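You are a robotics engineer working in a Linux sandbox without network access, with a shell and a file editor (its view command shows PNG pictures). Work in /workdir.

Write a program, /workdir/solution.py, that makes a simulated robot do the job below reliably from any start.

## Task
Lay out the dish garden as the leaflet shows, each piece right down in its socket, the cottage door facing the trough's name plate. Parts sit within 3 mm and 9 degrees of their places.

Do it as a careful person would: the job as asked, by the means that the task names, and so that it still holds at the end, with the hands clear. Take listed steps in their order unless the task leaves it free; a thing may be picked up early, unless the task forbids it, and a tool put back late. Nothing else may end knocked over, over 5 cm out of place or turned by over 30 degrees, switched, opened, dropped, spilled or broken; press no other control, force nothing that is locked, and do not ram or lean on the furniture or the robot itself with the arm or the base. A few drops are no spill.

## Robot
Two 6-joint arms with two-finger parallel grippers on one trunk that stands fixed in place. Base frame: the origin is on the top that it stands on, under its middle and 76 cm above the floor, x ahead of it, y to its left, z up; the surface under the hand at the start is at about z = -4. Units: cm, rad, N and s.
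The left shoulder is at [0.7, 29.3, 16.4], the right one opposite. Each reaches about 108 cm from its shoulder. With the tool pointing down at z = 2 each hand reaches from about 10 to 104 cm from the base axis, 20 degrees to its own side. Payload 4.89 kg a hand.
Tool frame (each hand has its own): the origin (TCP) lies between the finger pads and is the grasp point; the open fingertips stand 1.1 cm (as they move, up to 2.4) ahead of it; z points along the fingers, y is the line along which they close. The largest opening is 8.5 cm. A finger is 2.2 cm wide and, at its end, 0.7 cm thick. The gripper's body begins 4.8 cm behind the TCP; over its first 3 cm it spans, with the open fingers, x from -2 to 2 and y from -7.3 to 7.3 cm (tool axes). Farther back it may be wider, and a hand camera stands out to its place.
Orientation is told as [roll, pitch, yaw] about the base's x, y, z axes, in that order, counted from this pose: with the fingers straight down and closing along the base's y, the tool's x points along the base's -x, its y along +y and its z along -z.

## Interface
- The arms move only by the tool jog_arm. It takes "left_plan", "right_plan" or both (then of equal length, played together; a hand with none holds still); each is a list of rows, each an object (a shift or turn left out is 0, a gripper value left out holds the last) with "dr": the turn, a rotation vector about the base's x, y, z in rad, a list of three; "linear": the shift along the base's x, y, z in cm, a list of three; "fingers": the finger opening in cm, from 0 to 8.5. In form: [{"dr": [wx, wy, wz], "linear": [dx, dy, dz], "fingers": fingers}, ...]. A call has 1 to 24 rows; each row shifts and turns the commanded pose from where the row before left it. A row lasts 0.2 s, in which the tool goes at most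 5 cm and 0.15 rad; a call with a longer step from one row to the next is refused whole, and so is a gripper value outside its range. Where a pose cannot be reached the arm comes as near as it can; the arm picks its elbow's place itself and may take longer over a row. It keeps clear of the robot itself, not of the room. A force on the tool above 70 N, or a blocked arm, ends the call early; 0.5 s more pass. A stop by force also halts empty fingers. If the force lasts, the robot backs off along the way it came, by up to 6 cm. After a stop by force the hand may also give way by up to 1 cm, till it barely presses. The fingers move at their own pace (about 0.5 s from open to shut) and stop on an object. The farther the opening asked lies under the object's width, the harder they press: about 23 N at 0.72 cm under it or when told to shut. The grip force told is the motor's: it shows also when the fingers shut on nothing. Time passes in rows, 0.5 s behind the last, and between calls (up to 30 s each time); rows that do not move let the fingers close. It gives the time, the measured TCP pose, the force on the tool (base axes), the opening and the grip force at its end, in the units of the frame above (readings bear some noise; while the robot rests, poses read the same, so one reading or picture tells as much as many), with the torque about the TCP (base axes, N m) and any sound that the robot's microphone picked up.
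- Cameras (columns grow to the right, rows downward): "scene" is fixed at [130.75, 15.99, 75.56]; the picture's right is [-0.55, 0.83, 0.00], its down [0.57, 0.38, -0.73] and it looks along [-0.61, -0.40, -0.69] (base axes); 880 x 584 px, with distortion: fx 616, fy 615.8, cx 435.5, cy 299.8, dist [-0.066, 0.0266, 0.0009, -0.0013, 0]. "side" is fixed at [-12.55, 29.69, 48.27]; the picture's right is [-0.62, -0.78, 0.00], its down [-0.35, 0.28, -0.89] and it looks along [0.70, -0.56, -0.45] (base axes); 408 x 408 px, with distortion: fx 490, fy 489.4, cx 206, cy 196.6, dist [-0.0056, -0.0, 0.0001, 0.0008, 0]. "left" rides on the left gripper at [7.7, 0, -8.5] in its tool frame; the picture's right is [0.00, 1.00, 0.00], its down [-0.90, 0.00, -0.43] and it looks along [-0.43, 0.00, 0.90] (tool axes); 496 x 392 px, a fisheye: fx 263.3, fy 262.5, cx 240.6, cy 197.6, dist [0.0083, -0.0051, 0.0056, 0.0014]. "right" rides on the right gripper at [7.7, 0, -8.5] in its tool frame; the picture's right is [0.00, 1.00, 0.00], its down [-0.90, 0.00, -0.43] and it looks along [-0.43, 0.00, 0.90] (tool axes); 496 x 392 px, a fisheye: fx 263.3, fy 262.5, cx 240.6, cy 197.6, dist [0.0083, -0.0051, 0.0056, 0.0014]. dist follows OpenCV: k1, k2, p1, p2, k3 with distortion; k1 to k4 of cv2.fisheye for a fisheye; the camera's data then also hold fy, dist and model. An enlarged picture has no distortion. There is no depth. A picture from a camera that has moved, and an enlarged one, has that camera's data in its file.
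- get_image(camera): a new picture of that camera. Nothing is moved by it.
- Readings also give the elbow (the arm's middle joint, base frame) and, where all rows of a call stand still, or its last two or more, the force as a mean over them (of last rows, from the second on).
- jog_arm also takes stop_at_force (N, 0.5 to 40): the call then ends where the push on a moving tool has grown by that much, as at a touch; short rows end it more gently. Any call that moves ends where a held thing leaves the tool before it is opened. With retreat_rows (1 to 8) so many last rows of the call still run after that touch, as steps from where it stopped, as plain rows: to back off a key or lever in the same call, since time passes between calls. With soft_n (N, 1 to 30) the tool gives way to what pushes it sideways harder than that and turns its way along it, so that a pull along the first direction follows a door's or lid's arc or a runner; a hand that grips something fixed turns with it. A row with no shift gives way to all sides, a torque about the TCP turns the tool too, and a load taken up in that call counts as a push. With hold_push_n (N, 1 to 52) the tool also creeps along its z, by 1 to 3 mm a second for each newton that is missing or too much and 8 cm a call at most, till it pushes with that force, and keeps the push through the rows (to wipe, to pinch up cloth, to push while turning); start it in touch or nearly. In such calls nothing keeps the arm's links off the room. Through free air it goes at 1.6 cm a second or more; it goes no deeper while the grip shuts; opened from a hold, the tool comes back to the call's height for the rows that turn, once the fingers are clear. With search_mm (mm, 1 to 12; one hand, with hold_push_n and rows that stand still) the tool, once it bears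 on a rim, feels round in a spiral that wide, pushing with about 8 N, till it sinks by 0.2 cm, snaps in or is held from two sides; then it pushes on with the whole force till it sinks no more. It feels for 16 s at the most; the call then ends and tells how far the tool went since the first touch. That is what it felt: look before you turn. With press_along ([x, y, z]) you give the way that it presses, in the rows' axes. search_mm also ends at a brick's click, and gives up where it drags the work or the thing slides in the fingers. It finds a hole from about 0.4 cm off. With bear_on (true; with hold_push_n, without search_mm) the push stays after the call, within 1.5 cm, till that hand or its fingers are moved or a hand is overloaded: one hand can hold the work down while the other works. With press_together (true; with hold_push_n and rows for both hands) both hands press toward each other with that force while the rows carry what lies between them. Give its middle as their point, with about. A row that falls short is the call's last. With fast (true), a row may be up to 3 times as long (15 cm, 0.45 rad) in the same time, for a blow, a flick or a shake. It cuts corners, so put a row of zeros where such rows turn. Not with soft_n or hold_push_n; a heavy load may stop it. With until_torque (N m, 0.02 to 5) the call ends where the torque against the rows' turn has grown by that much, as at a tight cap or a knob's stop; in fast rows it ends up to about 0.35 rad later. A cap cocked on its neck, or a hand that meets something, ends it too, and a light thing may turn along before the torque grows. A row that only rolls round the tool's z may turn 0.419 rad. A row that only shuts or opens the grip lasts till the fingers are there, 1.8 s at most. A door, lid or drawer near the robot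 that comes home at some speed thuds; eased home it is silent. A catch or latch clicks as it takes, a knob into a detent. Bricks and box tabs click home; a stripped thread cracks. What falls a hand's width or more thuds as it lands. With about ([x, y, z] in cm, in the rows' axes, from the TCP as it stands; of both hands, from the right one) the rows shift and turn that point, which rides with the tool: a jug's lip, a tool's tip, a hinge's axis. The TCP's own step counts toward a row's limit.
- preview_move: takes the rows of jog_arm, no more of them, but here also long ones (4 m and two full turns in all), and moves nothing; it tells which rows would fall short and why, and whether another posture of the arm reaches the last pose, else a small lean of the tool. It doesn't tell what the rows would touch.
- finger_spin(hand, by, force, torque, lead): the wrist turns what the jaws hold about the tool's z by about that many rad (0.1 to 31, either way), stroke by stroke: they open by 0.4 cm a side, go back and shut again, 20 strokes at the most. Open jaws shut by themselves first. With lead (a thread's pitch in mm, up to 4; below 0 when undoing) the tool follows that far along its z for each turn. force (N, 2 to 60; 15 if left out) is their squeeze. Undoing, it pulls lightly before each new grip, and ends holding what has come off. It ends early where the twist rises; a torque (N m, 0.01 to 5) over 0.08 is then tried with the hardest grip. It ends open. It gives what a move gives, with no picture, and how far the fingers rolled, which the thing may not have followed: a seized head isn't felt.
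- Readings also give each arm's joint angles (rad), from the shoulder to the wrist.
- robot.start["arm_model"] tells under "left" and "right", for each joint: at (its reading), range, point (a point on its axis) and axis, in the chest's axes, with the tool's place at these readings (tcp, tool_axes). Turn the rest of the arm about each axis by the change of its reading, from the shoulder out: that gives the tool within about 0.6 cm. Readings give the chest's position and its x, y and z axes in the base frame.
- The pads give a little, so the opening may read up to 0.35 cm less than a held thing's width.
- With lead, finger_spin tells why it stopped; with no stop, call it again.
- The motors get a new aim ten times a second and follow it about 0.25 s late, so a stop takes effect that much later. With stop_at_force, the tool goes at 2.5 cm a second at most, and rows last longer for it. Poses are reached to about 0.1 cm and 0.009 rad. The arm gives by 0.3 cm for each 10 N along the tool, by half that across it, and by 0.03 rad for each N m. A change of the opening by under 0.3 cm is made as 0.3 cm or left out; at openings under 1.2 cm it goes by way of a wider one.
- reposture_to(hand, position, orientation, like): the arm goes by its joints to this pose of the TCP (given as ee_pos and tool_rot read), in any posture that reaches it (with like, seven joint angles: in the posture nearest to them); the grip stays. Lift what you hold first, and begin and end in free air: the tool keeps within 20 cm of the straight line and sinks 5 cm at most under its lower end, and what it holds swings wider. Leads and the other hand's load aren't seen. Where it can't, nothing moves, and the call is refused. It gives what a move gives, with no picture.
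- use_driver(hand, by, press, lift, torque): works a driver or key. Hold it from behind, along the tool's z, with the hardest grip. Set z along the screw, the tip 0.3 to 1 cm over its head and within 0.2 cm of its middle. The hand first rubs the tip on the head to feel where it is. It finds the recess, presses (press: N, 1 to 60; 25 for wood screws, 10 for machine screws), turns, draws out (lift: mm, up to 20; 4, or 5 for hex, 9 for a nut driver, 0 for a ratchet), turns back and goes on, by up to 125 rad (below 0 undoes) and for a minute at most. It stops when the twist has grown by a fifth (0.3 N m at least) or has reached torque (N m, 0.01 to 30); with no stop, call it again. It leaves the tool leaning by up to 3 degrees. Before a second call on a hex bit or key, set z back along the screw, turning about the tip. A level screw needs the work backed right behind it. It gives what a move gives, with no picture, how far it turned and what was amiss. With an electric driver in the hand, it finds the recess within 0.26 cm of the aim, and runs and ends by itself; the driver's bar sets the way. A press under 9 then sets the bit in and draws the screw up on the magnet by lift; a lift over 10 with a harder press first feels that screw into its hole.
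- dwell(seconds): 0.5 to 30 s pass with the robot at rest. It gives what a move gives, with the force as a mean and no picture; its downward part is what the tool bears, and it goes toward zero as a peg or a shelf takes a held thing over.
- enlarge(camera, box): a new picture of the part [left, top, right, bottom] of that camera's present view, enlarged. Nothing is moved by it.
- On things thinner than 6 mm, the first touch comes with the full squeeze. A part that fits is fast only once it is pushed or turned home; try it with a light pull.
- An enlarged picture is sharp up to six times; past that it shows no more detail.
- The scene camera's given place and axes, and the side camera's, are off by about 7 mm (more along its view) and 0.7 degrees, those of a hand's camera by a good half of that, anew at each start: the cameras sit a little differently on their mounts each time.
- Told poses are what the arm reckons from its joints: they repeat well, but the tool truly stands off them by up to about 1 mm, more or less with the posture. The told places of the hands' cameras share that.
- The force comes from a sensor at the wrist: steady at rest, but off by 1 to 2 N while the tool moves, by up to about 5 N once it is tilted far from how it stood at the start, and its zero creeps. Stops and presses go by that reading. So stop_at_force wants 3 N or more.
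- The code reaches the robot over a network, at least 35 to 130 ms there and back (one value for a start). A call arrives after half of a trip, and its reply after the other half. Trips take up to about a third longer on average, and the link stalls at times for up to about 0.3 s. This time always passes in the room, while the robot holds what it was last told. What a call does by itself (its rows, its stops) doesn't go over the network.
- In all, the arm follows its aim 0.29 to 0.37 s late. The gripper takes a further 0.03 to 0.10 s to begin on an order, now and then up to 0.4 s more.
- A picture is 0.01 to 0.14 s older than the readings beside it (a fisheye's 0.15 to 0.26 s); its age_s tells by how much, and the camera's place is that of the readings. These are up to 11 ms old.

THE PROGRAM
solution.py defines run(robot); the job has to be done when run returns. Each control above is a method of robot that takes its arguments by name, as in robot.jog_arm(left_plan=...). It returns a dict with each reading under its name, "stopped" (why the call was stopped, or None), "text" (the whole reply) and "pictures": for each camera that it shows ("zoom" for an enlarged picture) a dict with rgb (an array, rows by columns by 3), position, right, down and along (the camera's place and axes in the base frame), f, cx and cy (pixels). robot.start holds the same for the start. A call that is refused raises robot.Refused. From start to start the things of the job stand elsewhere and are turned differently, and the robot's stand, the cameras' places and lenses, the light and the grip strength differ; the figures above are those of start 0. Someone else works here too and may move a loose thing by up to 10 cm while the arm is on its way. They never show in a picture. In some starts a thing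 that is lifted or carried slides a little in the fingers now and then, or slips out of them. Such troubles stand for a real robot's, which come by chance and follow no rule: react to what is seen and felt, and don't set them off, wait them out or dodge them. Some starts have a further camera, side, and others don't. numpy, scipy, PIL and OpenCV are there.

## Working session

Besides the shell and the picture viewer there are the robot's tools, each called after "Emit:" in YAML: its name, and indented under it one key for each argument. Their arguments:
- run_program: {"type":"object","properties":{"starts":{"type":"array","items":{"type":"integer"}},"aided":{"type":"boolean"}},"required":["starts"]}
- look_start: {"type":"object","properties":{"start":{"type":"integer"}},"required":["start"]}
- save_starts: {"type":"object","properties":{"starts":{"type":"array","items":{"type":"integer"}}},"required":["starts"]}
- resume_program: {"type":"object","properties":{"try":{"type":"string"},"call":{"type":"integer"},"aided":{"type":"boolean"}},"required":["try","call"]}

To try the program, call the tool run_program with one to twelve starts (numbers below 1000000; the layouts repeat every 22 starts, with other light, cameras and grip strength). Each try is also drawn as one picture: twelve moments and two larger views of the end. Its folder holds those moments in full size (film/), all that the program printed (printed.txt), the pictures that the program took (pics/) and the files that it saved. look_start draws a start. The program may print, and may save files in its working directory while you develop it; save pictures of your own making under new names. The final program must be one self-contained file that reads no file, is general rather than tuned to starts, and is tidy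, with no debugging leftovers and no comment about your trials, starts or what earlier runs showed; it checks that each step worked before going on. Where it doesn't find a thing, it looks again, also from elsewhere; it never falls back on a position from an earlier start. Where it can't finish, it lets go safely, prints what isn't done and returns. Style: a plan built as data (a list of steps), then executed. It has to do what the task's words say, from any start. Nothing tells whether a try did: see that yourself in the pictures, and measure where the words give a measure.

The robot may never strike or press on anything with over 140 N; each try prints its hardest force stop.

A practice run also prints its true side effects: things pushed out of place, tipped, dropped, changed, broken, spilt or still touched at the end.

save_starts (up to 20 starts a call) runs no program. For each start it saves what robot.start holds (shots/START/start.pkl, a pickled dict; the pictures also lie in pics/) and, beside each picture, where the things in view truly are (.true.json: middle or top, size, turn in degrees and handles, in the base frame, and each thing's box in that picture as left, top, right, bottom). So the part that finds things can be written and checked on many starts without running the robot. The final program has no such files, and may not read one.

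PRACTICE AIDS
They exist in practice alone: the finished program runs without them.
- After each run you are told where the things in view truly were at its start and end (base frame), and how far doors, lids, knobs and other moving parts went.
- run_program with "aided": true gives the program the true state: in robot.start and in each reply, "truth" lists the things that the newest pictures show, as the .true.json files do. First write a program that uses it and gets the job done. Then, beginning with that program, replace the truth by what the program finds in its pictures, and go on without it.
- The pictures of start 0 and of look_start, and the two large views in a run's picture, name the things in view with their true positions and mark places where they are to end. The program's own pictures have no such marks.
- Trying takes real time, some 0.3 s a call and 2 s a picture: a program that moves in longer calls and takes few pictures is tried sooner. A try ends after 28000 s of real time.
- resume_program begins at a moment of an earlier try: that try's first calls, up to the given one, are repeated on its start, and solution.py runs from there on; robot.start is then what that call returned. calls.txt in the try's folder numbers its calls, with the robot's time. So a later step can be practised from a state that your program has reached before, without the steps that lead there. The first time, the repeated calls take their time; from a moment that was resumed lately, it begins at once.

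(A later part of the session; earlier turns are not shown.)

Emit:
run_program:
  starts: [500,501,502,503,504,505,506,507,508,509,510,511]

```text
start 500: the program ran to its end; ended at 1099 s after 501 calls; force stops 0; side effects: none; picture: runs/039_start500/film.png
truly, at the start (base frame, cm): cottage middle [35.5, -44.8, -1.9], turned -176.0 degrees; cottage roof middle [53.1, -30.2, -1.1], turned 98.0 degrees; cottage chimney middle [47.6, -29.1, -1.1], turned -71.0 degrees; plug fern middle [99.1, -23.3, 0.1], turned -115.0 degrees; garden toadstool middle [55.4, -35.8, -0.7], turned 89.0 degrees; picket fence middle [35.5, -29.5, -0.8], turned -180.0 degrees; wishing well middle [33.4, -9.7, -0.1], turned -18.0 degrees; plug nerve plant middle [90.7, -43.1, -1.5], turned 126.0 degrees; lantern post middle [20.7, -23.5, -1.8], turned 59.0 degrees; picket fence middle [35.5, -22.4, -0.8], turned -180.0 degrees; garden bridge middle [23.4, -33.6, -2.0], turned 6.0 degrees; lantern firebox middle [71.8, -4.7, -2.9], turned 8.0 degrees; garden toadstool middle [42.2, -5.8, -1.9], turned 11.0 degrees; plug echeveria middle [20.0, -9.6, -1.4], turned -135.0 degrees; lantern roof middle [24.1, -43.2, -2.9], turned 125.0 degrees; straw beehive middle [102.0, -10.0, -2.0], turned 153.0 degrees
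truly, at the end (base frame, cm): cottage middle [83.6, -28.8, 1.9], turned 180.0 degrees; cottage roof middle [83.6, -28.8, 5.0], turned 180.0 degrees; cottage chimney middle [82.5, -28.7, 6.7], turned 90.0 degrees; plug fern middle [76.8, -29.9, 2.3], turned 99.0 degrees; garden toadstool middle [85.8, -22.9, 1.5], turned 139.0 degrees; picket fence middle [84.8, -17.7, 1.4], turned 0.0 degrees; wishing well middle [79.5, -22.6, 2.5], turned 0.0 degrees; plug nerve plant middle [68.7, -29.6, 1.9], turned 75.0 degrees; lantern post middle [64.8, -18.5, 1.6], turned -170.0 degrees; picket fence middle [78.7, -17.7, 1.4], turned -180.0 degrees; garden bridge middle [72.0, -23.1, 1.3], turned 0.0 degrees; lantern firebox middle [64.8, -18.5, 4.2], turned -115.0 degrees; garden toadstool middle [69.2, -18.0, 1.5], turned 41.0 degrees; plug echeveria middle [64.1, -30.1, 2.0], turned -26.0 degrees; lantern roof middle [64.8, -18.5, 5.9], turned -105.0 degrees; straw beehive middle [64.3, -24.3, 1.5], turned 35.0 degrees
lantern roof: the right arm found no way
Every piece was seen to sit in its place.

start 501: the program ran to its end; ended at 1176 s after 506 calls; force stops 0; side effects: none; picture: runs/039_start501/film.png
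truly, at the start (base frame, cm): cottage middle [43.5, -31.8, -0.7], turned -180.0 degrees; cottage roof middle [33.1, -37.1, -2.1], turned -116.0 degrees; cottage chimney middle [18.9, -15.8, -2.3], turned -123.0 degrees; plug fern middle [92.1, -4.8, 0.1], turned 169.0 degrees; garden toadstool middle [37.2, -13.5, -0.7], turned 128.0 degrees; picket fence middle [35.5, -24.5, -0.8], turned -180.0 degrees; wishing well middle [28.3, -41.7, -2.7], turned 7.0 degrees; plug nerve plant middle [93.2, -27.2, -0.3], turned -91.0 degrees; lantern post middle [36.1, -5.9, -0.6], turned 125.0 degrees; picket fence middle [35.5, -17.4, -0.8], turned -180.0 degrees; garden bridge middle [30.6, -20.4, -0.9], turned -1.0 degrees; lantern firebox middle [72.2, -6.1, -1.6], turned 147.0 degrees; garden toadstool middle [42.6, -4.8, -0.7], turned 120.0 degrees; plug echeveria middle [54.1, -22.0, -0.2], turned -121.0 degrees; lantern roof middle [22.6, -22.7, -2.1], turned 158.0 degrees; straw beehive middle [100.6, -16.7, -0.8], turned -63.0 degrees
truly, at the end (base frame, cm): cottage middle [83.3, -23.8, 1.9], turned -179.0 degrees; cottage roof middle [83.3, -23.8, 5.0], turned -179.0 degrees; cottage chimney middle [82.1, -23.7, 6.7], turned 1.0 degrees; plug fern middle [76.6, -24.9, 2.3], turned 17.0 degrees; garden toadstool middle [85.5, -17.9, 1.5], turned 162.0 degrees; picket fence middle [78.4, -12.8, 1.4], turned -180.0 degrees; wishing well middle [79.3, -17.8, 2.5], turned 0.0 degrees; plug nerve plant middle [68.5, -25.0, 1.9], turned 165.0 degrees; lantern post middle [64.5, -13.8, 1.6], turned 45.0 degrees; picket fence middle [84.6, -12.7, 1.4], turned 1.0 degrees; garden bridge middle [71.8, -18.3, 1.3], turned -179.0 degrees; lantern firebox middle [64.5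, -13.8, 4.2], turned 136.0 degrees; garden toadstool middle [68.9, -13.3, 1.5], turned 126.0 degrees; plug echeveria middle [63.7, -25.1, 2.0], turned -136.0 degrees; lantern roof middle [64.6, -13.7, 5.9], turned -17.0 degrees; straw beehive middle [64.0, -19.5, 1.5], turned 163.0 degrees
cottage roof: the fingers closed on nothing
Every piece was seen to sit in its place.

start 502: the program ran to its end; ended at 1292 s after 566 calls; force stops 0; side effects: none; picture: runs/039_start502/film.png
truly, at the start (base frame, cm): cottage middle [34.6, -44.9, -1.9], turned 111.0 degrees; cottage roof middle [33.1, -8.7, -1.1], turned 152.0 degrees; cottage chimney middle [40.0, -16.7, -1.1], turned 37.0 degrees; plug fern middle [87.2, -38.6, 0.1], turned 124.0 degrees; garden toadstool middle [20.2, -27.9, -1.9], turned -168.0 degrees; picket fence middle [35.5, -29.5, -0.8], turned -180.0 degrees; wishing well middle [40.0, -11.5, -0.1], turned 113.0 degrees; plug nerve plant middle [105.5, -14.0, -1.5], turned -53.0 degrees; lantern post middle [18.2, -10.2, -3.0], turned -86.0 degrees; picket fence middle [35.5, -22.4, -0.8], turned -180.0 degrees; garden bridge middle [54.8, -30.4, -0.9], turned 93.0 degrees; lantern firebox middle [100.5, -28.1, -1.6], turned 65.0 degrees; garden toadstool middle [54.7, -21.1, -0.7], turned 109.0 degrees; plug echeveria middle [22.1, -33.7, -1.4], turned 173.0 degrees; lantern roof middle [26.8, -45.7, -2.9], turned 35.0 degrees; straw beehive middle [102.8, -44.0, -2.0], turned 170.0 degrees
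truly, at the end (base frame, cm): cottage middle [83.4, -28.7, 1.9], turned -180.0 degrees; cottage roof middle [83.3, -28.7, 5.0], turned -180.0 degrees; cottage chimney middle [82.1, -28.8, 6.7], turned 0.0 degrees; plug fern middle [76.7, -29.9, 2.3], turned 81.0 degrees; garden toadstool middle [85.6, -22.9, 1.5], turned 146.0 degrees; picket fence middle [78.5, -17.7, 1.4], turned -180.0 degrees; wishing well middle [79.4, -22.6, 2.5], turned 0.0 degrees; plug nerve plant middle [68.5, -29.7, 1.9], turned 130.0 degrees; lantern post middle [64.6, -18.6, 1.6], turned 65.0 degrees; picket fence middle [84.6, -17.7, 1.4], turned 0.0 degrees; garden bridge middle [71.8, -23.2, 1.3], turned -180.0 degrees; lantern firebox middle [64.6, -18.5, 4.2], turned -28.0 degrees; garden toadstool middle [69.0, -18.1, 1.5], turned 168.0 degrees; plug echeveria middle [64.0, -29.9, 2.0], turned 69.0 degrees; lantern roof middle [64.6, -18.6, 5.9], turned 31.0 degrees; straw beehive middle [64.1, -24.3, 1.5], turned 97.0 degrees
echeveria: it slipped out of the fingers
Every piece was seen to sit in its place.

start 503: the program ran to its end; ended at 1311 s after 580 calls; force stops 0; side effects: none; picture: runs/039_start503/film.png
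truly, at the start (base frame, cm): cottage middle [40.1, -39.9, -1.9], turned 113.0 degrees; cottage roof middle [32.1, -40.1, -2.3], turned -174.0 degrees; cottage chimney middle [53.0, -29.8, -1.1], turned 163.0 degrees; plug fern middle [105.4, -39.2, -1.1], turned -50.0 degrees; garden toadstool middle [27.8, -24.8, -1.9], turned -134.0 degrees; picket fence middle [40.5, -24.5, -0.8], turned -180.0 degrees; wishing well middle [57.6, -22.9, -0.1], turned -77.0 degrees; plug nerve plant middle [91.3, -5.4, -0.3], turned -48.0 degrees; lantern post middle [37.0, 1.0, -3.0], turned -6.0 degrees; picket fence middle [40.5, -17.4, -0.8], turned -180.0 degrees; garden bridge middle [45.0, -11.4, -0.9], turned 169.0 degrees; lantern firebox middle [108.6, -28.4, -2.8], turned -19.0 degrees; garden toadstool middle [43.6, -4.5, -0.7], turned 126.0 degrees; plug echeveria middle [24.0, -8.8, -1.4], turned -157.0 degrees; lantern roof middle [58.3, -8.1, -1.7], turned -100.0 degrees; straw beehive middle [77.2, -2.2, -2.0], turned 152.0 degrees
truly, at the end (base frame, cm): cottage middle [88.5, -23.8, 1.9], turned -180.0 degrees; cottage roof middle [88.4, -23.8, 5.0], turned -180.0 degrees; cottage chimney middle [87.1, -23.8, 6.7], turned -180.0 degrees; plug fern middle [81.9, -24.9, 2.3], turned 157.0 degrees; garden toadstool middle [90.8, -17.8, 1.5], turned -91.0 degrees; picket fence middle [83.6, -12.6, 1.4], turned -180.0 degrees; wishing well middle [84.5, -17.5, 2.5], turned 0.0 degrees; plug nerve plant middle [73.9, -24.7, 1.9], turned -4.0 degrees; lantern post middle [69.7, -13.5, 1.6], turned -165.0 degrees; picket fence middle [89.8, -12.7, 1.4], turned 179.0 degrees; garden bridge middle [77.0, -18.1, 1.3], turned 0.0 degrees; lantern firebox middle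 [69.7, -13.4, 4.2], turned -164.0 degrees; garden toadstool middle [74.2, -13.1, 1.5], turned -27.0 degrees; plug echeveria middle [68.8, -24.8, 2.0], turned -143.0 degrees; lantern roof middle [69.7, -13.4, 5.9], turned -150.0 degrees; straw beehive middle [69.2, -19.3, 1.5], turned 50.0 degrees
cottage: it slipped out of the fingers
yellow toadstool: the fingers closed on nothing
fence: it doesn't go into its socket
Every piece was seen to sit in its place.

start 504: the program ran to its end; ended at 983 s after 458 calls; force stops 0; side effects: none; picture: runs/039_start504/film.png
truly, at the start (base frame, cm): cottage middle [35.9, -42.4, -1.9], turned 4.0 degrees; cottage roof middle [25.1, -6.0, -2.2], turned -160.0 degrees; cottage chimney middle [37.7, -25.6, -1.1], turned -35.0 degrees; plug fern middle [87.4, -38.9, 0.1], turned 21.0 degrees; garden toadstool middle [62.3, -8.8, -0.7], turned 120.0 degrees; picket fence middle [35.5, -29.5, -0.8], turned -180.0 degrees; wishing well middle [49.0, -24.9, -0.1], turned -37.0 degrees; plug nerve plant middle [83.3, -2.6, -2.6], turned -168.0 degrees; lantern post middle [24.9, -39.4, -0.6], turned 133.0 degrees; picket fence middle [35.5, -22.4, -0.8], turned -180.0 degrees; garden bridge middle [43.2, -36.5, -0.9], turned -169.0 degrees; lantern firebox middle [89.7, -10.3, -1.6], turned 155.0 degrees; garden toadstool middle [49.7, -33.1, -0.7], turned 21.0 degrees; plug echeveria middle [49.6, -14.5, -0.2], turned 104.0 degrees; lantern roof middle [18.9, -29.0, -2.9], turned 37.0 degrees; straw beehive middle [71.2, -1.2, -2.8], turned -6.0 degrees
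truly, at the end (base frame, cm): cottage middle [83.5, -28.8, 1.9], turned 180.0 degrees; cottage roof middle [83.6, -28.9, 5.0], turned -180.0 degrees; cottage chimney middle [82.4, -28.9, 6.7], turned 0.0 degrees; plug fern middle [76.7, -29.7, 2.3], turned -54.0 degrees; garden toadstool middle [85.8, -22.9, 1.5], turned 116.0 degrees; picket fence middle [78.6, -17.7, 1.4], turned 0.0 degrees; wishing well middle [79.5, -22.6, 2.5], turned 0.0 degrees; plug nerve plant middle [68.7, -29.7, 1.9], turned 109.0 degrees; lantern post middle [64.7, -18.5, 1.6], turned -14.0 degrees; picket fence middle [84.8, -17.7, 1.4], turned 0.0 degrees; garden bridge middle [72.0, -23.1, 1.3], turned 1.0 degrees; lantern firebox middle [64.7, -18.5, 4.2], turned 36.0 degrees; garden toadstool middle [69.2, -18.1, 1.5], turned 46.0 degrees; plug echeveria middle [64.1, -29.7, 2.0], turned 117.0 degrees; lantern roof middle [64.7, -18.5, 5.9], turned 125.0 degrees; straw beehive middle [64.2, -24.3, 1.5], turned -160.0 degrees
fence: it slipped out of the fingers
Every piece was seen to sit in its place.

start 505: the program ran to its end; ended at 1154 s after 531 calls; force stops 0; side effects: none; picture: runs/039_start505/film.png
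truly, at the start (base frame, cm): cottage middle [34.9, -44.9, -1.9], turned 83.0 degrees; cottage roof middle [43.7, -35.8, -1.1], turned 172.0 degrees; cottage chimney middle [40.0, -20.8, -1.1], turned -105.0 degrees; plug fern middle [88.6, -4.0, -2.6], turned 169.0 degrees; garden toadstool middle [19.0, -13.4, -1.9], turned -157.0 degrees; picket fence middle [35.5, -29.5, -0.8], turned -180.0 degrees; wishing well middle [48.4, -14.2, -0.1], turned 64.0 degrees; plug nerve plant middle [102.7, -31.5, -1.5], turned -101.0 degrees; lantern post middle [17.9, -29.2, -3.0], turned 149.0 degrees; picket fence middle [35.5, -22.4, -0.8], turned -180.0 degrees; garden bridge middle [38.0, -9.1, -1.5], turned 93.0 degrees; lantern firebox middle [95.8, -41.6, -2.8], turned 38.0 degrees; garden toadstool middle [55.4, -21.9, -0.7], turned -145.0 degrees; plug echeveria middle [24.4, -45.3, -2.6], turned 163.0 degrees; lantern roof middle [24.0, -7.1, -2.2], turned -164.0 degrees; straw beehive middle [96.2, -26.8, -0.8], turned -167.0 degrees
truly, at the end (base frame, cm): cottage middle [83.2, -28.9, 1.9], turned 179.0 degrees; cottage roof middle [83.2, -28.9, 5.0], turned 179.0 degrees; cottage chimney middle [82.0, -28.8, 6.7], turned -90.0 degrees; plug fern middle [76.3, -29.7, 2.3], turned 12.0 degrees; garden toadstool middle [85.5, -23.0, 1.5], turned -161.0 degrees; picket fence middle [78.4, -17.7, 1.4], turned 180.0 degrees; wishing well middle [79.2, -22.6, 2.5], turned -1.0 degrees; plug nerve plant middle [68.3, -29.7, 1.9], turned 138.0 degrees; lantern post middle [64.4, -18.4, 1.6], turned -164.0 degrees; picket fence middle [84.6, -17.7, 1.4], turned 0.0 degrees; garden bridge middle [71.8, -23.0, 1.3], turned 179.0 degrees; lantern firebox middle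 [64.4, -18.3, 4.2], turned -15.0 degrees; garden toadstool middle [69.0, -18.0, 1.5], turned -120.0 degrees; plug echeveria middle [63.9, -29.9, 2.0], turned 20.0 degrees; lantern roof middle [64.4, -18.3, 5.9], turned -132.0 degrees; straw beehive middle [63.9, -24.1, 1.5], turned 119.0 degrees
Every piece was seen to sit in its place.

start 506: the program ran to its end; ended at 1245 s after 558 calls; force stops 0; side effects: none; picture: runs/039_start506/film.png
truly, at the start (base frame, cm): cottage middle [48.5, -31.8, -0.7], turned -180.0 degrees; cottage roof middle [61.2, -14.4, -1.1], turned -57.0 degrees; cottage chimney middle [35.3, -23.7, -1.1], turned -9.0 degrees; plug fern middle [102.8, -40.2, -2.5], turned -37.0 degrees; garden toadstool middle [63.3, -4.7, -0.7], turned 103.0 degrees; picket fence middle [40.5, -24.5, -0.8], turned -180.0 degrees; wishing well middle [50.1, -0.9, -1.3], turned -122.0 degrees; plug nerve plant middle [105.8, -18.6, -0.3], turned 171.0 degrees; lantern post middle [53.8, -23.0, -0.6], turned -140.0 degrees; picket fence middle [40.5, -17.4, -0.8], turned -180.0 degrees; garden bridge middle [60.8, -28.3, -0.9], turned 23.0 degrees; lantern firebox middle [94.2, -37.8, -2.9], turned -175.0 degrees; garden toadstool middle [22.4, -23.8, -1.9], turned 147.0 degrees; plug echeveria middle [41.1, -38.5, -1.4], turned -36.0 degrees; lantern roof middle [23.5, -10.3, -2.9], turned 147.0 degrees; straw beehive middle [81.7, -7.0, -0.8], turned -170.0 degrees
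truly, at the end (base frame, cm): cottage middle [88.5, -23.8, 1.9], turned -180.0 degrees; cottage roof middle [88.5, -23.8, 5.0], turned -180.0 degrees; cottage chimney middle [87.3, -23.8, 6.7], turned -89.0 degrees; plug fern middle [81.6, -24.8, 2.3], turned 33.0 degrees; garden toadstool middle [90.8, -17.9, 1.5], turned -46.0 degrees; picket fence middle [83.6, -12.6, 1.4], turned -180.0 degrees; wishing well middle [84.5, -17.6, 2.5], turned 180.0 degrees; plug nerve plant middle [73.9, -24.7, 1.9], turned 13.0 degrees; lantern post middle [69.7, -13.5, 1.6], turned -153.0 degrees; picket fence middle [89.8, -12.7, 1.4], turned -180.0 degrees; garden bridge middle [77.0, -18.1, 1.3], turned 0.0 degrees; lantern firebox middle [69.8, -13.5, 4.2], turned 8.0 degrees; garden toadstool middle [74.2, -13.1, 1.5], turned -12.0 degrees; plug echeveria middle [68.8, -25.0, 2.0], turned -97.0 degrees; lantern roof middle [69.8, -13.5, 5.9], turned -133.0 degrees; straw beehive middle [69.2, -19.3, 1.5], turned 99.0 degrees
fern: the hand has no room to set it down
Every piece was seen to sit in its place.

start 507: the program ran to its end; ended at 1661 s after 767 calls; force stops 0; side effects: garden nerve on the floor; picture: runs/039_start507/film.png
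truly, at the start (base frame, cm): cottage middle [36.9, -44.4, -1.9], turned 130.0 degrees; cottage roof middle [50.0, -11.9, -1.1], turned 136.0 degrees; cottage chimney middle [52.0, -17.9, -1.1], turned -129.0 degrees; plug fern middle [83.2, -10.7, 0.1], turned 139.0 degrees; garden toadstool middle [29.6, -10.9, -0.7], turned 146.0 degrees; picket fence middle [35.5, -29.5, -0.8], turned -180.0 degrees; wishing well middle [54.6, -33.0, -0.1], turned -2.0 degrees; plug nerve plant middle [104.7, -41.7, -1.5], turned -125.0 degrees; lantern post middle [22.1, -37.2, -1.8], turned -67.0 degrees; picket fence middle [35.5, -22.4, -0.8], turned -180.0 degrees; garden bridge middle [29.8, -33.5, -0.9], turned 72.0 degrees; lantern firebox middle [99.1, -25.3, -1.6], turned 175.0 degrees; garden toadstool middle [73.0, -9.3, -0.7], turned -10.0 degrees; plug echeveria middle [19.3, -10.6, -1.4], turned -61.0 degrees; lantern roof middle [56.9, -9.3, -1.7], turned -162.0 degrees; straw beehive middle [104.7, -16.8, -2.0], turned -50.0 degrees
truly, at the end (base frame, cm): cottage middle [83.4, -28.7, 1.9], turned -180.0 degrees; cottage roof middle [83.4, -28.8, 5.0], turned -179.0 degrees; cottage chimney middle [82.2, -28.8, 6.7], turned -89.0 degrees; plug fern middle [76.6, -29.7, 2.3], turned -15.0 degrees; garden toadstool middle [85.7, -22.9, 1.5], turned 130.0 degrees; picket fence middle [78.5, -17.6, 1.4], turned -180.0 degrees; wishing well middle [79.4, -22.5, 2.5], turned -1.0 degrees; lantern post middle [64.6, -18.4, 1.6], turned -176.0 degrees; picket fence middle [84.7, -17.7, 1.4], turned -1.0 degrees; garden bridge middle [71.9, -23.0, 1.3], turned 180.0 degrees; lantern firebox middle [64.6, -18.4, 4.2], turned 87.0 degrees; garden toadstool middle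 [69.2, -18.0, 1.5], turned 1.0 degrees; plug echeveria middle [64.1, -29.7, 2.0], turned 70.0 degrees; lantern roof middle [64.6, -18.4, 5.9], turned 136.0 degrees; straw beehive middle [64.1, -24.3, 1.5], turned -11.0 degrees
nerve plant: it slipped out of the fingers
bridge: it slipped out of the fingers
Not done: nerve plant

start 508: the program ran to its end; ended at 1153 s after 506 calls; force stops 0; side effects: none; picture: runs/039_start508/film.png
truly, at the start (base frame, cm): cottage middle [48.5, -31.8, -0.7], turned -180.0 degrees; cottage roof middle [40.5, -31.8, -1.1], turned -180.0 degrees; cottage chimney middle [38.5, -37.0, -2.3], turned -140.0 degrees; plug fern middle [94.0, -34.8, 0.1], turned 26.0 degrees; garden toadstool middle [33.7, -13.3, -0.7], turned -172.0 degrees; picket fence middle [40.5, -24.5, -0.8], turned -180.0 degrees; wishing well middle [30.3, -27.0, -0.1], turned -138.0 degrees; plug nerve plant middle [95.1, -1.0, -1.5], turned 28.0 degrees; lantern post middle [56.4, -3.9, -0.6], turned -154.0 degrees; picket fence middle [40.5, -17.4, -0.8], turned -180.0 degrees; garden bridge middle [48.9, -1.9, -2.6], turned -13.0 degrees; lantern firebox middle [105.7, -17.6, -1.6], turned 139.0 degrees; garden toadstool middle [26.4, -17.7, -1.9], turned 109.0 degrees; plug echeveria middle [29.1, -40.6, -1.4], turned 54.0 degrees; lantern roof middle [24.2, -24.0, -2.9], turned 72.0 degrees; straw beehive middle [105.5, -36.6, -2.0], turned 84.0 degrees
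truly, at the end (base frame, cm): cottage middle [88.5, -23.8, 1.9], turned -180.0 degrees; cottage roof middle [88.5, -23.8, 5.0], turned 180.0 degrees; cottage chimney middle [87.3, -23.7, 6.7], turned -90.0 degrees; plug fern middle [81.8, -24.8, 2.3], turned -32.0 degrees; garden toadstool middle [90.8, -17.9, 1.5], turned 36.0 degrees; picket fence middle [83.6, -12.6, 1.4], turned -180.0 degrees; wishing well middle [84.5, -17.6, 2.5], turned 180.0 degrees; plug nerve plant middle [73.7, -25.0, 1.9], turned -141.0 degrees; lantern post middle [69.7, -13.6, 1.6], turned 112.0 degrees; picket fence middle [89.8, -12.6, 1.4], turned -180.0 degrees; garden bridge middle [77.0, -18.1, 1.3], turned 180.0 degrees; lantern firebox middle [69.7, -13.5, 4.2], turned -29.0 degrees; garden toadstool middle [74.1, -13.1, 1.5], turned 150.0 degrees; plug echeveria middle [69.1, -24.8, 2.0], turned 92.0 degrees; lantern roof middle [69.7, -13.6, 5.9], turned 106.0 degrees; straw beehive middle [69.2, -19.3, 1.5], turned 133.0 degrees
cottage: it slipped out of the fingers
Every piece was seen to sit in its place.

start 509: the program ran to its end; ended at 991 s after 462 calls; force stops 0; side effects: none; picture: runs/039_start509/film.png
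truly, at the start (base frame, cm): cottage middle [43.5, -36.8, -0.7], turned -180.0 degrees; cottage roof middle [40.5, -6.3, -2.2], turned 180.0 degrees; cottage chimney middle [24.2, -44.4, -2.3], turned -58.0 degrees; plug fern middle [104.4, -32.6, -1.1], turned 112.0 degrees; garden toadstool middle [21.0, -27.4, -1.9], turned -160.0 degrees; picket fence middle [35.5, -29.5, -0.8], turned -180.0 degrees; wishing well middle [56.3, -34.1, -0.1], turned -146.0 degrees; plug nerve plant middle [101.2, -4.5, -2.6], turned -9.0 degrees; lantern post middle [50.9, -21.3, -0.6], turned -66.0 degrees; picket fence middle [35.5, -22.4, -0.8], turned -180.0 degrees; garden bridge middle [24.4, -9.7, -2.1], turned 45.0 degrees; lantern firebox middle [69.5, -11.6, -1.6], turned 149.0 degrees; garden toadstool middle [41.9, -31.1, -0.7], turned 23.0 degrees; plug echeveria middle [21.5, -15.2, -1.4], turned 109.0 degrees; lantern roof middle [34.7, -42.7, -2.9], turned 8.0 degrees; straw beehive middle [95.8, -24.4, -0.8], turned 90.0 degrees
truly, at the end (base frame, cm): cottage middle [83.5, -28.8, 1.9], turned -180.0 degrees; cottage roof middle [83.6, -28.8, 5.0], turned -180.0 degrees; cottage chimney middle [82.4, -28.8, 6.7], turned 0.0 degrees; plug fern middle [76.7, -29.8, 2.3], turned -17.0 degrees; garden toadstool middle [85.8, -23.0, 1.5], turned -140.0 degrees; picket fence middle [78.6, -17.7, 1.4], turned 180.0 degrees; wishing well middle [79.5, -22.7, 2.5], turned 180.0 degrees; plug nerve plant middle [68.8, -29.7, 1.9], turned 62.0 degrees; lantern post middle [64.7, -18.7, 1.6], turned -123.0 degrees; picket fence middle [84.8, -17.8, 1.4], turned -1.0 degrees; garden bridge middle [72.0, -23.1, 1.3], turned 0.0 degrees; lantern firebox middle [64.7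, -18.7, 4.2], turned 137.0 degrees; garden toadstool middle [69.2, -18.2, 1.5], turned 69.0 degrees; plug echeveria middle [63.8, -29.9, 2.0], turned -155.0 degrees; lantern roof middle [64.7, -18.7, 5.9], turned 129.0 degrees; straw beehive middle [64.2, -24.3, 1.5], turned 13.0 degrees
Every piece was seen to sit in its place.

start 510: the program ran to its end; ended at 1349 s after 567 calls; force stops 0; side effects: none; picture: runs/039_start510/film.png
truly, at the start (base frame, cm): cottage middle [37.0, -45.1, -1.9], turned 90.0 degrees; cottage roof middle [49.5, -16.1, -1.1], turned -61.0 degrees; cottage chimney middle [55.4, -35.1, -1.1], turned 75.0 degrees; plug fern middle [82.3, -10.2, 0.1], turned 134.0 degrees; garden toadstool middle [67.6, -9.7, -0.7], turned -81.0 degrees; picket fence middle [35.5, -29.5, -0.8], turned -180.0 degrees; wishing well middle [32.6, -6.0, -1.3], turned 58.0 degrees; plug nerve plant middle [106.3, -34.0, -2.8], turned 83.0 degrees; lantern post middle [41.1, -37.2, -0.6], turned -91.0 degrees; picket fence middle [35.5, -22.4, -0.8], turned -180.0 degrees; garden bridge middle [39.2, -15.1, -0.9], turned 127.0 degrees; lantern firebox middle [92.5, -13.3, -1.6], turned 13.0 degrees; garden toadstool middle [73.3, -10.4, -0.7], turned -144.0 degrees; plug echeveria middle [58.7, -11.3, -0.2], turned -42.0 degrees; lantern roof middle [24.0, -6.5, -2.3], turned -98.0 degrees; straw beehive middle [91.3, -8.9, -0.8], turned -107.0 degrees
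truly, at the end (base frame, cm): cottage middle [83.5, -28.8, 1.9], turned 180.0 degrees; cottage roof middle [83.5, -28.8, 5.0], turned 180.0 degrees; cottage chimney middle [82.4, -28.8, 6.7], turned -90.0 degrees; plug fern middle [76.7, -29.9, 2.3], turned 60.0 degrees; garden toadstool middle [85.8, -22.9, 1.5], turned -89.0 degrees; picket fence middle [78.6, -17.6, 1.4], turned -179.0 degrees; wishing well middle [79.5, -22.5, 2.5], turned 0.0 degrees; plug nerve plant middle [68.9, -30.0, 1.9], turned -116.0 degrees; lantern post middle [64.7, -18.4, 1.6], turned -104.0 degrees; picket fence middle [84.8, -17.7, 1.4], turned -1.0 degrees; garden bridge middle [72.1, -23.1, 1.3], turned -179.0 degrees; lantern firebox middle [64.7, -18.4, 4.2], turned -99.0 degrees; garden toadstool middle [69.2, -18.1, 1.5], turned 160.0 degrees; plug echeveria middle [63.9, -30.0, 2.0], turned -112.0 degrees; lantern roof middle [64.7, -18.3, 5.9], turned 158.0 degrees; straw beehive middle [64.2, -24.2, 1.5], turned 148.0 degrees
Every piece was seen to sit in its place.

start 511: the program ran to its end; ended at 1097 s after 505 calls; force stops 0; side effects: none; picture: runs/039_start511/film.png
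truly, at the start (base frame, cm): cottage middle [43.5, -36.8, -0.7], turned -180.0 degrees; cottage roof middle [52.4, -36.1, -1.1], turned 169.0 degrees; cottage chimney middle [46.1, -25.1, -1.1], turned -31.0 degrees; plug fern middle [100.6, -36.7, 0.1], turned -85.0 degrees; garden toadstool middle [22.1, -33.4, -1.9], turned 79.0 degrees; picket fence middle [35.5, -29.5, -0.8], turned -180.0 degrees; wishing well middle [25.8, -9.1, -0.1], turned -161.0 degrees; plug nerve plant middle [91.4, -46.7, -1.5], turned 0.0 degrees; lantern post middle [37.6, -3.3, -3.0], turned -12.0 degrees; picket fence middle [35.5, -22.4, -0.8], turned -180.0 degrees; garden bridge middle [52.3, -18.6, -0.9], turned -154.0 degrees; lantern firebox middle [70.2, -5.6, -2.9], turned 0.0 degrees; garden toadstool middle [17.9, -27.1, -1.9], turned -149.0 degrees; plug echeveria middle [33.9, -44.3, -1.4], turned -34.0 degrees; lantern roof middle [43.4, -7.2, -2.2], turned 28.0 degrees; straw beehive middle [90.3, -38.6, -0.8], turned -53.0 degrees
truly, at the end (base frame, cm): cottage middle [83.3, -28.8, 1.9], turned -179.0 degrees; cottage roof middle [83.2, -28.7, 5.0], turned -179.0 degrees; cottage chimney middle [82.1, -28.7, 6.7], turned -89.0 degrees; plug fern middle [76.8, -29.9, 2.3], turned 178.0 degrees; garden toadstool middle [85.5, -22.9, 1.5], turned 102.0 degrees; picket fence middle [78.3, -17.8, 1.4], turned -179.0 degrees; wishing well middle [79.2, -22.7, 2.5], turned -180.0 degrees; plug nerve plant middle [68.8, -30.0, 1.9], turned -45.0 degrees; lantern post middle [64.5, -18.8, 1.6], turned -157.0 degrees; picket fence middle [84.5, -17.8, 1.4], turned 0.0 degrees; garden bridge middle [71.8, -23.2, 1.3], turned 0.0 degrees; lantern firebox middle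 [64.5, -18.7, 4.2], turned -141.0 degrees; garden toadstool middle [68.9, -18.3, 1.5], turned -107.0 degrees; plug echeveria middle [64.0, -30.1, 2.0], turned 48.0 degrees; lantern roof middle [64.5, -18.8, 5.9], turned -89.0 degrees; straw beehive middle [64.0, -24.5, 1.5], turned -100.0 degrees
Every piece was seen to sit in its place.
```

```bash
cd /workdir; cmp solution.py snap/final_13.py && echo same; ls runs/039_start507; cat runs/039_start507/printed.txt | tail -40; ls runs/039_start507/film; ls runs/039_start507/pics | wc -l
```

```text
same
calls.txt
film
film.png
pics
printed.txt
solution.py
nerve plant: it slipped out of the fingers
bridge: it slipped out of the fingers
Not done: nerve plant
00_0s.png
01_41s.png
02_119s.png
03_189s.png
04_274s.png
05_384s.png
06_598s.png
07_825s.png
08_1016s.png
09_1191s.png
10_1471s.png
11_1661s.png
570
```

View /workdir/runs/039_start507/film.png

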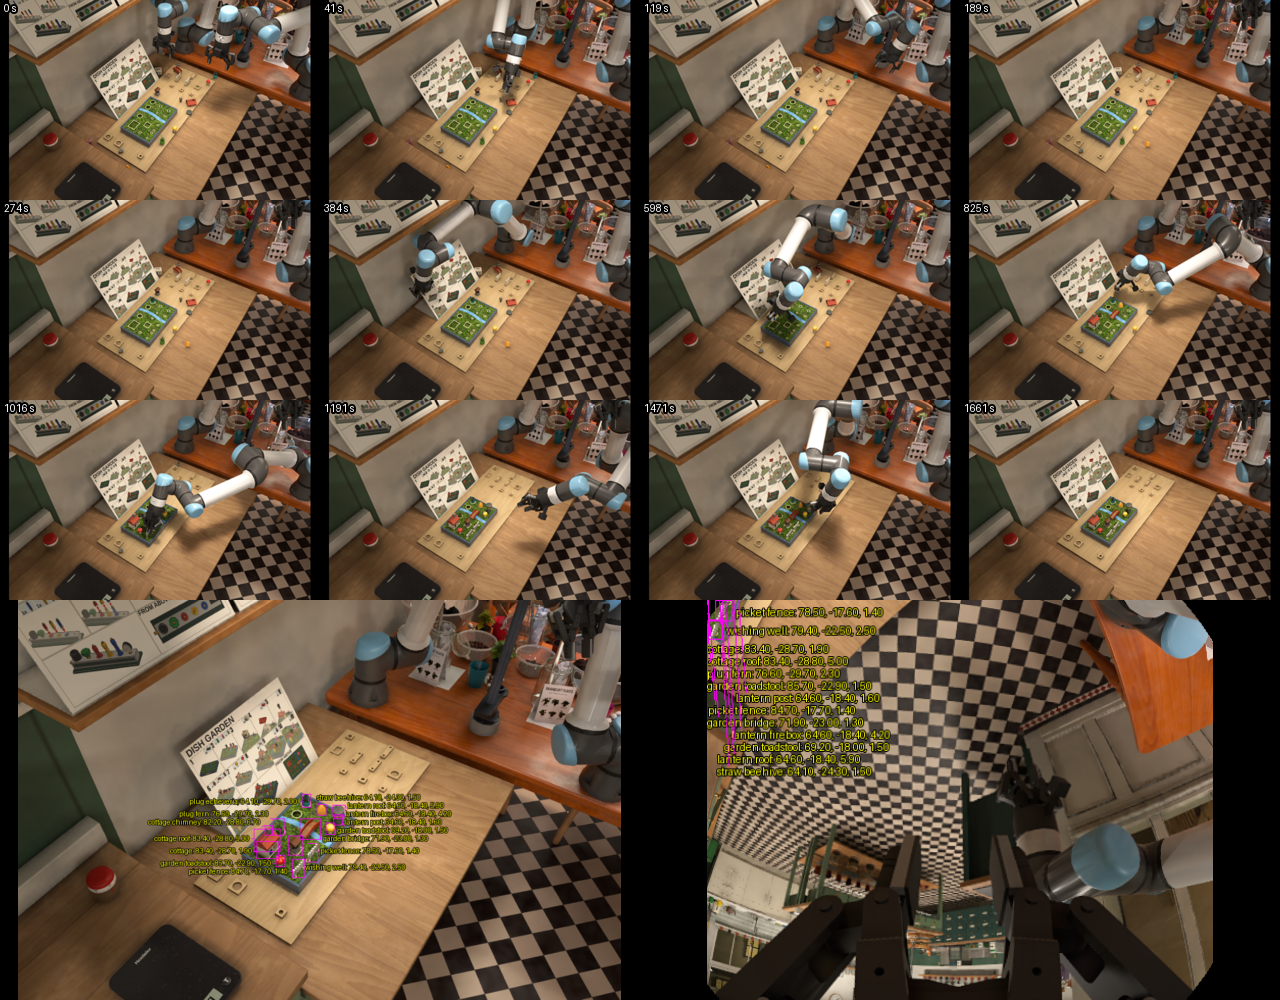

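```bash
cd /workdir; head -5 runs/039_start507/calls.txt; wc -l runs/039_start507/calls.txt; awk 'NR>=1' runs/039_start507/calls.txt | cut -c1-170 | sed -n 1,400p | awk '{print}' | grep -n "" | sed -n 150,330p
```

```text
1 0.1 s enlarge
2 5.3 s jog_arm
3 5.4 s enlarge
4 9.0 s jog_arm
5 9.1 s enlarge
767 runs/039_start507/calls.txt
150:150 343.3 s jog_arm
151:151 345.2 s jog_arm
152:152 345.4 s enlarge
153:153 352.2 s jog_arm
154:154 353.3 s jog_arm
155:155 353.4 s enlarge
156:156 355.9 s jog_arm
157:157 356.0 s enlarge
158:158 361.8 s jog_arm
159:159 362.7 s jog_arm
160:160 362.8 s enlarge
161:161 368.5 s jog_arm
162:162 369.6 s jog_arm
163:163 369.8 s enlarge
164:164 370.1 s enlarge
165:165 370.2 s enlarge
166:166 370.4 s enlarge
167:167 376.5 s jog_arm
168:168 377.7 s jog_arm
169:169 377.8 s enlarge
170:170 379.9 s jog_arm
171:171 380.0 s enlarge
172:172 384.2 s jog_arm
173:173 384.3 s enlarge
174:174 389.9 s jog_arm
175:175 391.5 s jog_arm
176:176 391.6 s enlarge
177:177 397.9 s jog_arm
178:178 403.5 s jog_arm
179:179 405.4 s jog_arm
180:180 405.5 s enlarge
181:181 411.5 s jog_arm
182:182 411.6 s enlarge
183:183 413.6 s jog_arm
184:184 413.7 s enlarge
185:185 417.2 s jog_arm
186:186 417.3 s enlarge
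187:187 421.5 s jog_arm
188:188 421.6 s enlarge
189:189 428.1 s jog_arm
190:190 429.8 s jog_arm
191:191 429.9 s enlarge
192:192 434.1 s jog_arm
193:193 434.3 s enlarge
194:194 440.6 s jog_arm
195:195 444.8 s jog_arm
196:196 444.9 s enlarge
197:197 451.2 s jog_arm
198:198 453.2 s jog_arm
199:199 453.3 s enlarge
200:200 454.9 s jog_arm
201:201 455.0 s enlarge
202:202 457.8 s jog_arm
203:203 457.9 s enlarge
204:204 460.1 s jog_arm
205:205 460.2 s enlarge
206:206 466.9 s jog_arm
207:207 470.2 s jog_arm
208:208 470.3 s enlarge
209:209 475.9 s jog_arm
210:210 476.0 s enlarge
211:211 476.1 s enlarge
212:212 478.5 s jog_arm
213:213 482.4 s jog_arm
214:214 483.6 s jog_arm
215:215 485.1 s jog_arm
216:216 486.9 s jog_arm
217:217 488.4 s jog_arm
218:218 494.1 s jog_arm
219:219 497.6 s jog_arm
220:220 497.7 s enlarge
221:221 500.0 s jog_arm
222:222 500.1 s enlarge
223:223 500.2 s enlarge
224:224 502.4 s jog_arm
225:225 503.6 s jog_arm
226:226 507.4 s jog_arm
227:227 508.9 s jog_arm
228:228 510.7 s jog_arm
229:229 510.8 s enlarge
230:230 511.1 s enlarge
231:231 526.6 s jog_arm
232:232 528.4 s jog_arm
233:233 534.4 s jog_arm
234:234 538.2 s jog_arm
235:235 538.3 s enlarge
236:236 538.4 s enlarge
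237:237 540.2 s jog_arm
238:238 544.7 s jog_arm
239:239 545.9 s jog_arm
240:240 547.2 s jog_arm
241:241 549.0 s jog_arm
242:242 550.7 s jog_arm
243:243 556.3 s jog_arm
244:244 557.2 s jog_arm
245:245 561.2 s jog_arm
246:246 561.3 s enlarge
247:247 561.4 s enlarge
248:248 563.6 s jog_arm
249:249 566.1 s jog_arm
250:250 567.5 s jog_arm
251:251 569.6 s jog_arm
252:252 574.3 s jog_arm
253:253 579.1 s jog_arm
254:254 579.2 s enlarge
255:255 579.3 s enlarge
256:256 581.5 s jog_arm
257:257 586.0 s jog_arm
258:258 587.2 s jog_arm
259:259 588.5 s jog_arm
260:260 590.3 s jog_arm
261:261 592.0 s jog_arm
262:262 597.5 s jog_arm
263:263 597.6 s enlarge
264:264 600.5 s jog_arm
265:265 600.7 s enlarge
266:266 600.8 s enlarge
267:267 603.0 s jog_arm
268:268 604.1 s jog_arm
269:269 607.3 s jog_arm
270:270 608.6 s jog_arm
271:271 610.4 s jog_arm
272:272 610.5 s enlarge
273:273 610.7 s enlarge
274:274 616.8 s jog_arm
275:275 616.9 s enlarge
276:276 617.0 s enlarge
277:277 618.8 s jog_arm
278:278 622.7 s jog_arm
279:279 623.8 s jog_arm
280:280 625.2 s jog_arm
281:281 626.9 s jog_arm
282:282 628.5 s jog_arm
283:283 633.7 s jog_arm
284:284 633.8 s enlarge
285:285 635.3 s jog_arm
286:286 635.4 s enlarge
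287:287 635.5 s enlarge
288:288 637.7 s jog_arm
289:289 638.8 s jog_arm
290:290 641.6 s jog_arm
291:291 643.0 s jog_arm
292:292 644.7 s jog_arm
293:293 644.8 s enlarge
294:294 645.1 s enlarge
295:295 651.1 s jog_arm
296:296 651.2 s enlarge
297:297 651.3 s enlarge
298:298 653.0 s jog_arm
299:299 657.0 s jog_arm
300:300 658.1 s jog_arm
301:301 659.5 s jog_arm
302:302 661.2 s jog_arm
303:303 663.0 s jog_arm
304:304 666.6 s jog_arm
305:305 666.7 s enlarge
306:306 668.0 s jog_arm
307:307 668.1 s enlarge
308:308 668.2 s enlarge
309:309 670.1 s jog_arm
310:310 671.2 s jog_arm
311:311 675.5 s jog_arm
312:312 676.9 s jog_arm
313:313 678.2 s jog_arm
314:314 678.3 s enlarge
315:315 678.6 s enlarge
316:316 685.9 s jog_arm
317:317 691.2 s jog_arm
318:318 691.3 s enlarge
319:319 691.4 s enlarge
320:320 693.9 s jog_arm
321:321 698.3 s jog_arm
322:322 699.5 s jog_arm
323:323 701.5 s jog_arm
324:324 703.3 s jog_arm
325:325 705.0 s jog_arm
326:326 710.6 s jog_arm
327:327 716.1 s jog_arm
328:328 717.3 s jog_arm
329:329 717.4 s enlarge
330:330 720.1 s jog_arm
```

```bash
cd /workdir; ls runs/039_start507/pics | grep png | tr '\n' ' ' | head -c 6000; echo; cat dev/ev2.py; head -c 1200 dev/end031.txt
```

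```text
000_left.png 000_right.png 000_scene.png 000_side.png 001_zoom.png 004_zoom.png 006_zoom.png 009_zoom.png 011_zoom.png 014_zoom.png 023_zoom.png 026_zoom.png 028_zoom.png 031_zoom.png 035_zoom.png 036_zoom.png 037_zoom.png 038_zoom.png 041_zoom.png 045_zoom.png 046_zoom.png 049_zoom.png 051_zoom.png 052_zoom.png 056_zoom.png 058_zoom.png 061_zoom.png 063_zoom.png 066_zoom.png 068_zoom.png 070_zoom.png 073_zoom.png 074_zoom.png 086_zoom.png 087_zoom.png 097_zoom.png 098_zoom.png 109_zoom.png 111_zoom.png 112_zoom.png 119_zoom.png 120_zoom.png 126_zoom.png 127_zoom.png 139_zoom.png 140_zoom.png 143_zoom.png 144_zoom.png 145_zoom.png 146_zoom.png 148_zoom.png 151_zoom.png 154_zoom.png 156_zoom.png 159_zoom.png 162_zoom.png 165_zoom.png 167_zoom.png 169_zoom.png 172_zoom.png 174_zoom.png 176_zoom.png 178_zoom.png 182_zoom.png 185_zoom.png 187_zoom.png 191_zoom.png 194_zoom.png 195_zoom.png 196_zoom.png 197_zoom.png 200_zoom.png 202_zoom.png 205_zoom.png 208_zoom.png 213_zoom.png 215_zoom.png 217_zoom.png 219_zoom.png 221_zoom.png 225_zoom.png 227_zoom.png 230_zoom.png 234_zoom.png 236_zoom.png 238_zoom.png 240_zoom.png 243_zoom.png 246_zoom.png 247_zoom.png 256_zoom.png 258_zoom.png 259_zoom.png 266_zoom.png 267_zoom.png 273_zoom.png 274_zoom.png 284_zoom.png 285_zoom.png 293_zoom.png 294_zoom.png 303_zoom.png 305_zoom.png 306_zoom.png 312_zoom.png 313_zoom.png 315_zoom.png 316_zoom.png 325_zoom.png 327_zoom.png 328_zoom.png 334_zoom.png 335_zoom.png 337_zoom.png 338_zoom.png 346_zoom.png 349_zoom.png 350_zoom.png 356_zoom.png 357_zoom.png 360_zoom.png 361_zoom.png 372_zoom.png 374_zoom.png 375_zoom.png 383_zoom.png 384_zoom.png 387_zoom.png 388_zoom.png 398_zoom.png 399_zoom.png 401_zoom.png 402_zoom.png 413_zoom.png 415_zoom.png 416_zoom.png 422_zoom.png 423_zoom.png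 425_zoom.png 426_zoom.png 435_zoom.png 437_zoom.png 438_zoom.png 444_zoom.png 445_zoom.png 447_zoom.png 448_zoom.png 456_zoom.png 458_zoom.png 459_zoom.png 466_zoom.png 467_zoom.png 472_zoom.png 473_zoom.png 483_zoom.png 485_zoom.png 486_zoom.png 492_zoom.png 493_zoom.png 497_zoom.png 498_zoom.png 506_zoom.png 509_zoom.png 510_zoom.png 516_zoom.png 517_zoom.png 519_zoom.png 520_zoom.png 530_zoom.png 532_zoom.png 533_zoom.png 540_zoom.png 541_zoom.png 544_zoom.png 545_zoom.png 555_zoom.png 557_zoom.png 558_zoom.png 565_zoom.png 566_zoom.png 570_zoom.png 571_zoom.png 579_zoom.png 581_zoom.png 582_zoom.png 589_zoom.png 590_zoom.png 595_zoom.png 596_zoom.png 604_zoom.png 606_zoom.png 607_zoom.png 613_zoom.png 614_zoom.png 617_zoom.png 621_zoom.png 625_zoom.png 627_zoom.png 628_zoom.png 631_zoom.png 632_zoom.png 633_zoom.png 634_zoom.png 637_zoom.png 639_zoom.png 643_zoom.png 647_zoom.png 650_zoom.png 652_zoom.png 655_zoom.png 657_zoom.png 659_zoom.png 661_zoom.png 663_zoom.png 665_zoom.png 667_zoom.png 669_zoom.png 672_zoom.png 674_zoom.png 678_zoom.png 681_zoom.png 682_zoom.png 683_zoom.png 684_zoom.png 687_zoom.png 689_zoom.png 691_zoom.png 694_zoom.png 698_zoom.png 700_zoom.png 702_zoom.png 704_zoom.png 706_zoom.png 710_zoom.png 712_zoom.png 714_zoom.png 716_zoom.png 718_zoom.png 720_zoom.png 722_zoom.png 725_zoom.png 728_zoom.png 729_zoom.png 731_zoom.png 732_zoom.png 733_zoom.png 734_zoom.png 736_zoom.png 739_zoom.png 741_zoom.png 743_zoom.png 747_zoom.png 749_zoom.png 752_zoom.png 754_zoom.png 756_zoom.png 758_zoom.png 760_zoom.png 762_zoom.png 764_zoom.png 766_zoom.png 768_zoom.png 770_zoom.png 773_zoom.png 776_zoom.png 777_zoom.png 778_zoom.png 779_zoom.png 782_zoom.png 784_zoom.png 787_zoom.png 790_zoom.png 794_zoom.png 797_zoom.png 799_zoom.png 801_zoom.png 803_zoom.png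 806_zoom.png 808_zoom.png 810_zoom.png 813_zoom.png 815_zoom.png 817_zoom.png 819_zoom.png 825_zoom.png 
import sys; sys.path.insert(0,'/workdir/dev')
from ev import *
N=['cottage','cottage roof','cottage chimney','plug fern','garden toadstool','picket fence','wishing well','plug nerve plant','lantern post','picket fence','garden bridge','lantern firebox','garden toadstool','plug echeveria','lantern roof','straw beehive']
for l in open(sys.argv[1]):
    v=list(map(float,l.split())); a=np.array(v[1:]).reshape(16,4)
    print(int(v[0]),judge([(n,r[:3],r[3],None) for n,r in zip(N,a)]))
300 88.6 -23.9 1.9 -180 88.5 -23.9 5.0 -180 87.3 -23.8 6.7 0 81.9 -24.9 2.3 173 90.9 -17.9 1.5 -33 83.7 -12.8 1.4 -180 84.5 -17.7 2.5 0 74.0 -25.0 1.9 -71 69.7 -13.6 1.6 -76 89.8 -12.7 1.4 -179 77.1 -18.2 1.3 0 69.7 -13.5 4.2 19 74.2 -13.2 1.5 -78 69.2 -25.1 2.0 1 69.7 -13.5 5.9 104 69.3 -19.4 1.5 168
301 83.5 -28.7 1.9 -180 83.5 -28.8 5.0 -180 82.4 -28.8 6.7 0 76.8 -29.9 2.3 77 85.8 -22.9 1.5 -150 84.8 -17.7 1.4 0 79.5 -22.6 2.5 -180 69.0 -29.6 1.9 28 64.7 -18.5 1.6 -140 78.7 -17.7 1.4 -180 72.0 -23.1 1.3 -180 64.6 -18.5 4.2 96 69.2 -18.1 1.5 -5 63.9 -29.8 2.0 -164 64.7 -18.6 5.9 151 64.2 -24.3 1.5 153
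302 83.5 -28.7 1.9 180 83.6 -28.7 5.0 -180 82.4 -28.7 6.7 90 76.9 -29.8 2.3 111 85.8 -22.8 1.5 157 84.8 -17.6 1.4 1 79.5 -22.6 2.5 0 68.8 -29.6 1.9 73 64.7 -18.4 1.6 -167 78.6 -17.6 1.4 180 72.0 -23.1 1.3 0 64.8 -18.4 4.2 -116 69.2 -18.1 1.5 24 64.1 -30.1 2.0 -16 64.8 -18.3 5.9 -104 64.2 -24.3 1.5 -104
303 83.5 -23.8 1.9 -180 83.5 -23.8 5.0 180 82.3 -23.8 6.7 1 76.6 -24.9 2.3 19 85.8 -17.9 1.5 157 78.5 -12.7 1.4 -179 79.4 -17.7 2.5 -180 68.6 -24.9 1.9 163 64.6 -13.6 1.6 51 84.7 -12.7 1.4 1 71.9 -18.1 1.3 -179 64.6 -13.6 4.2 139 69.1 -13.2 1.5 117 63.8 -25.2 2.0 -90 64.5 -13.6 5.9 -1
```

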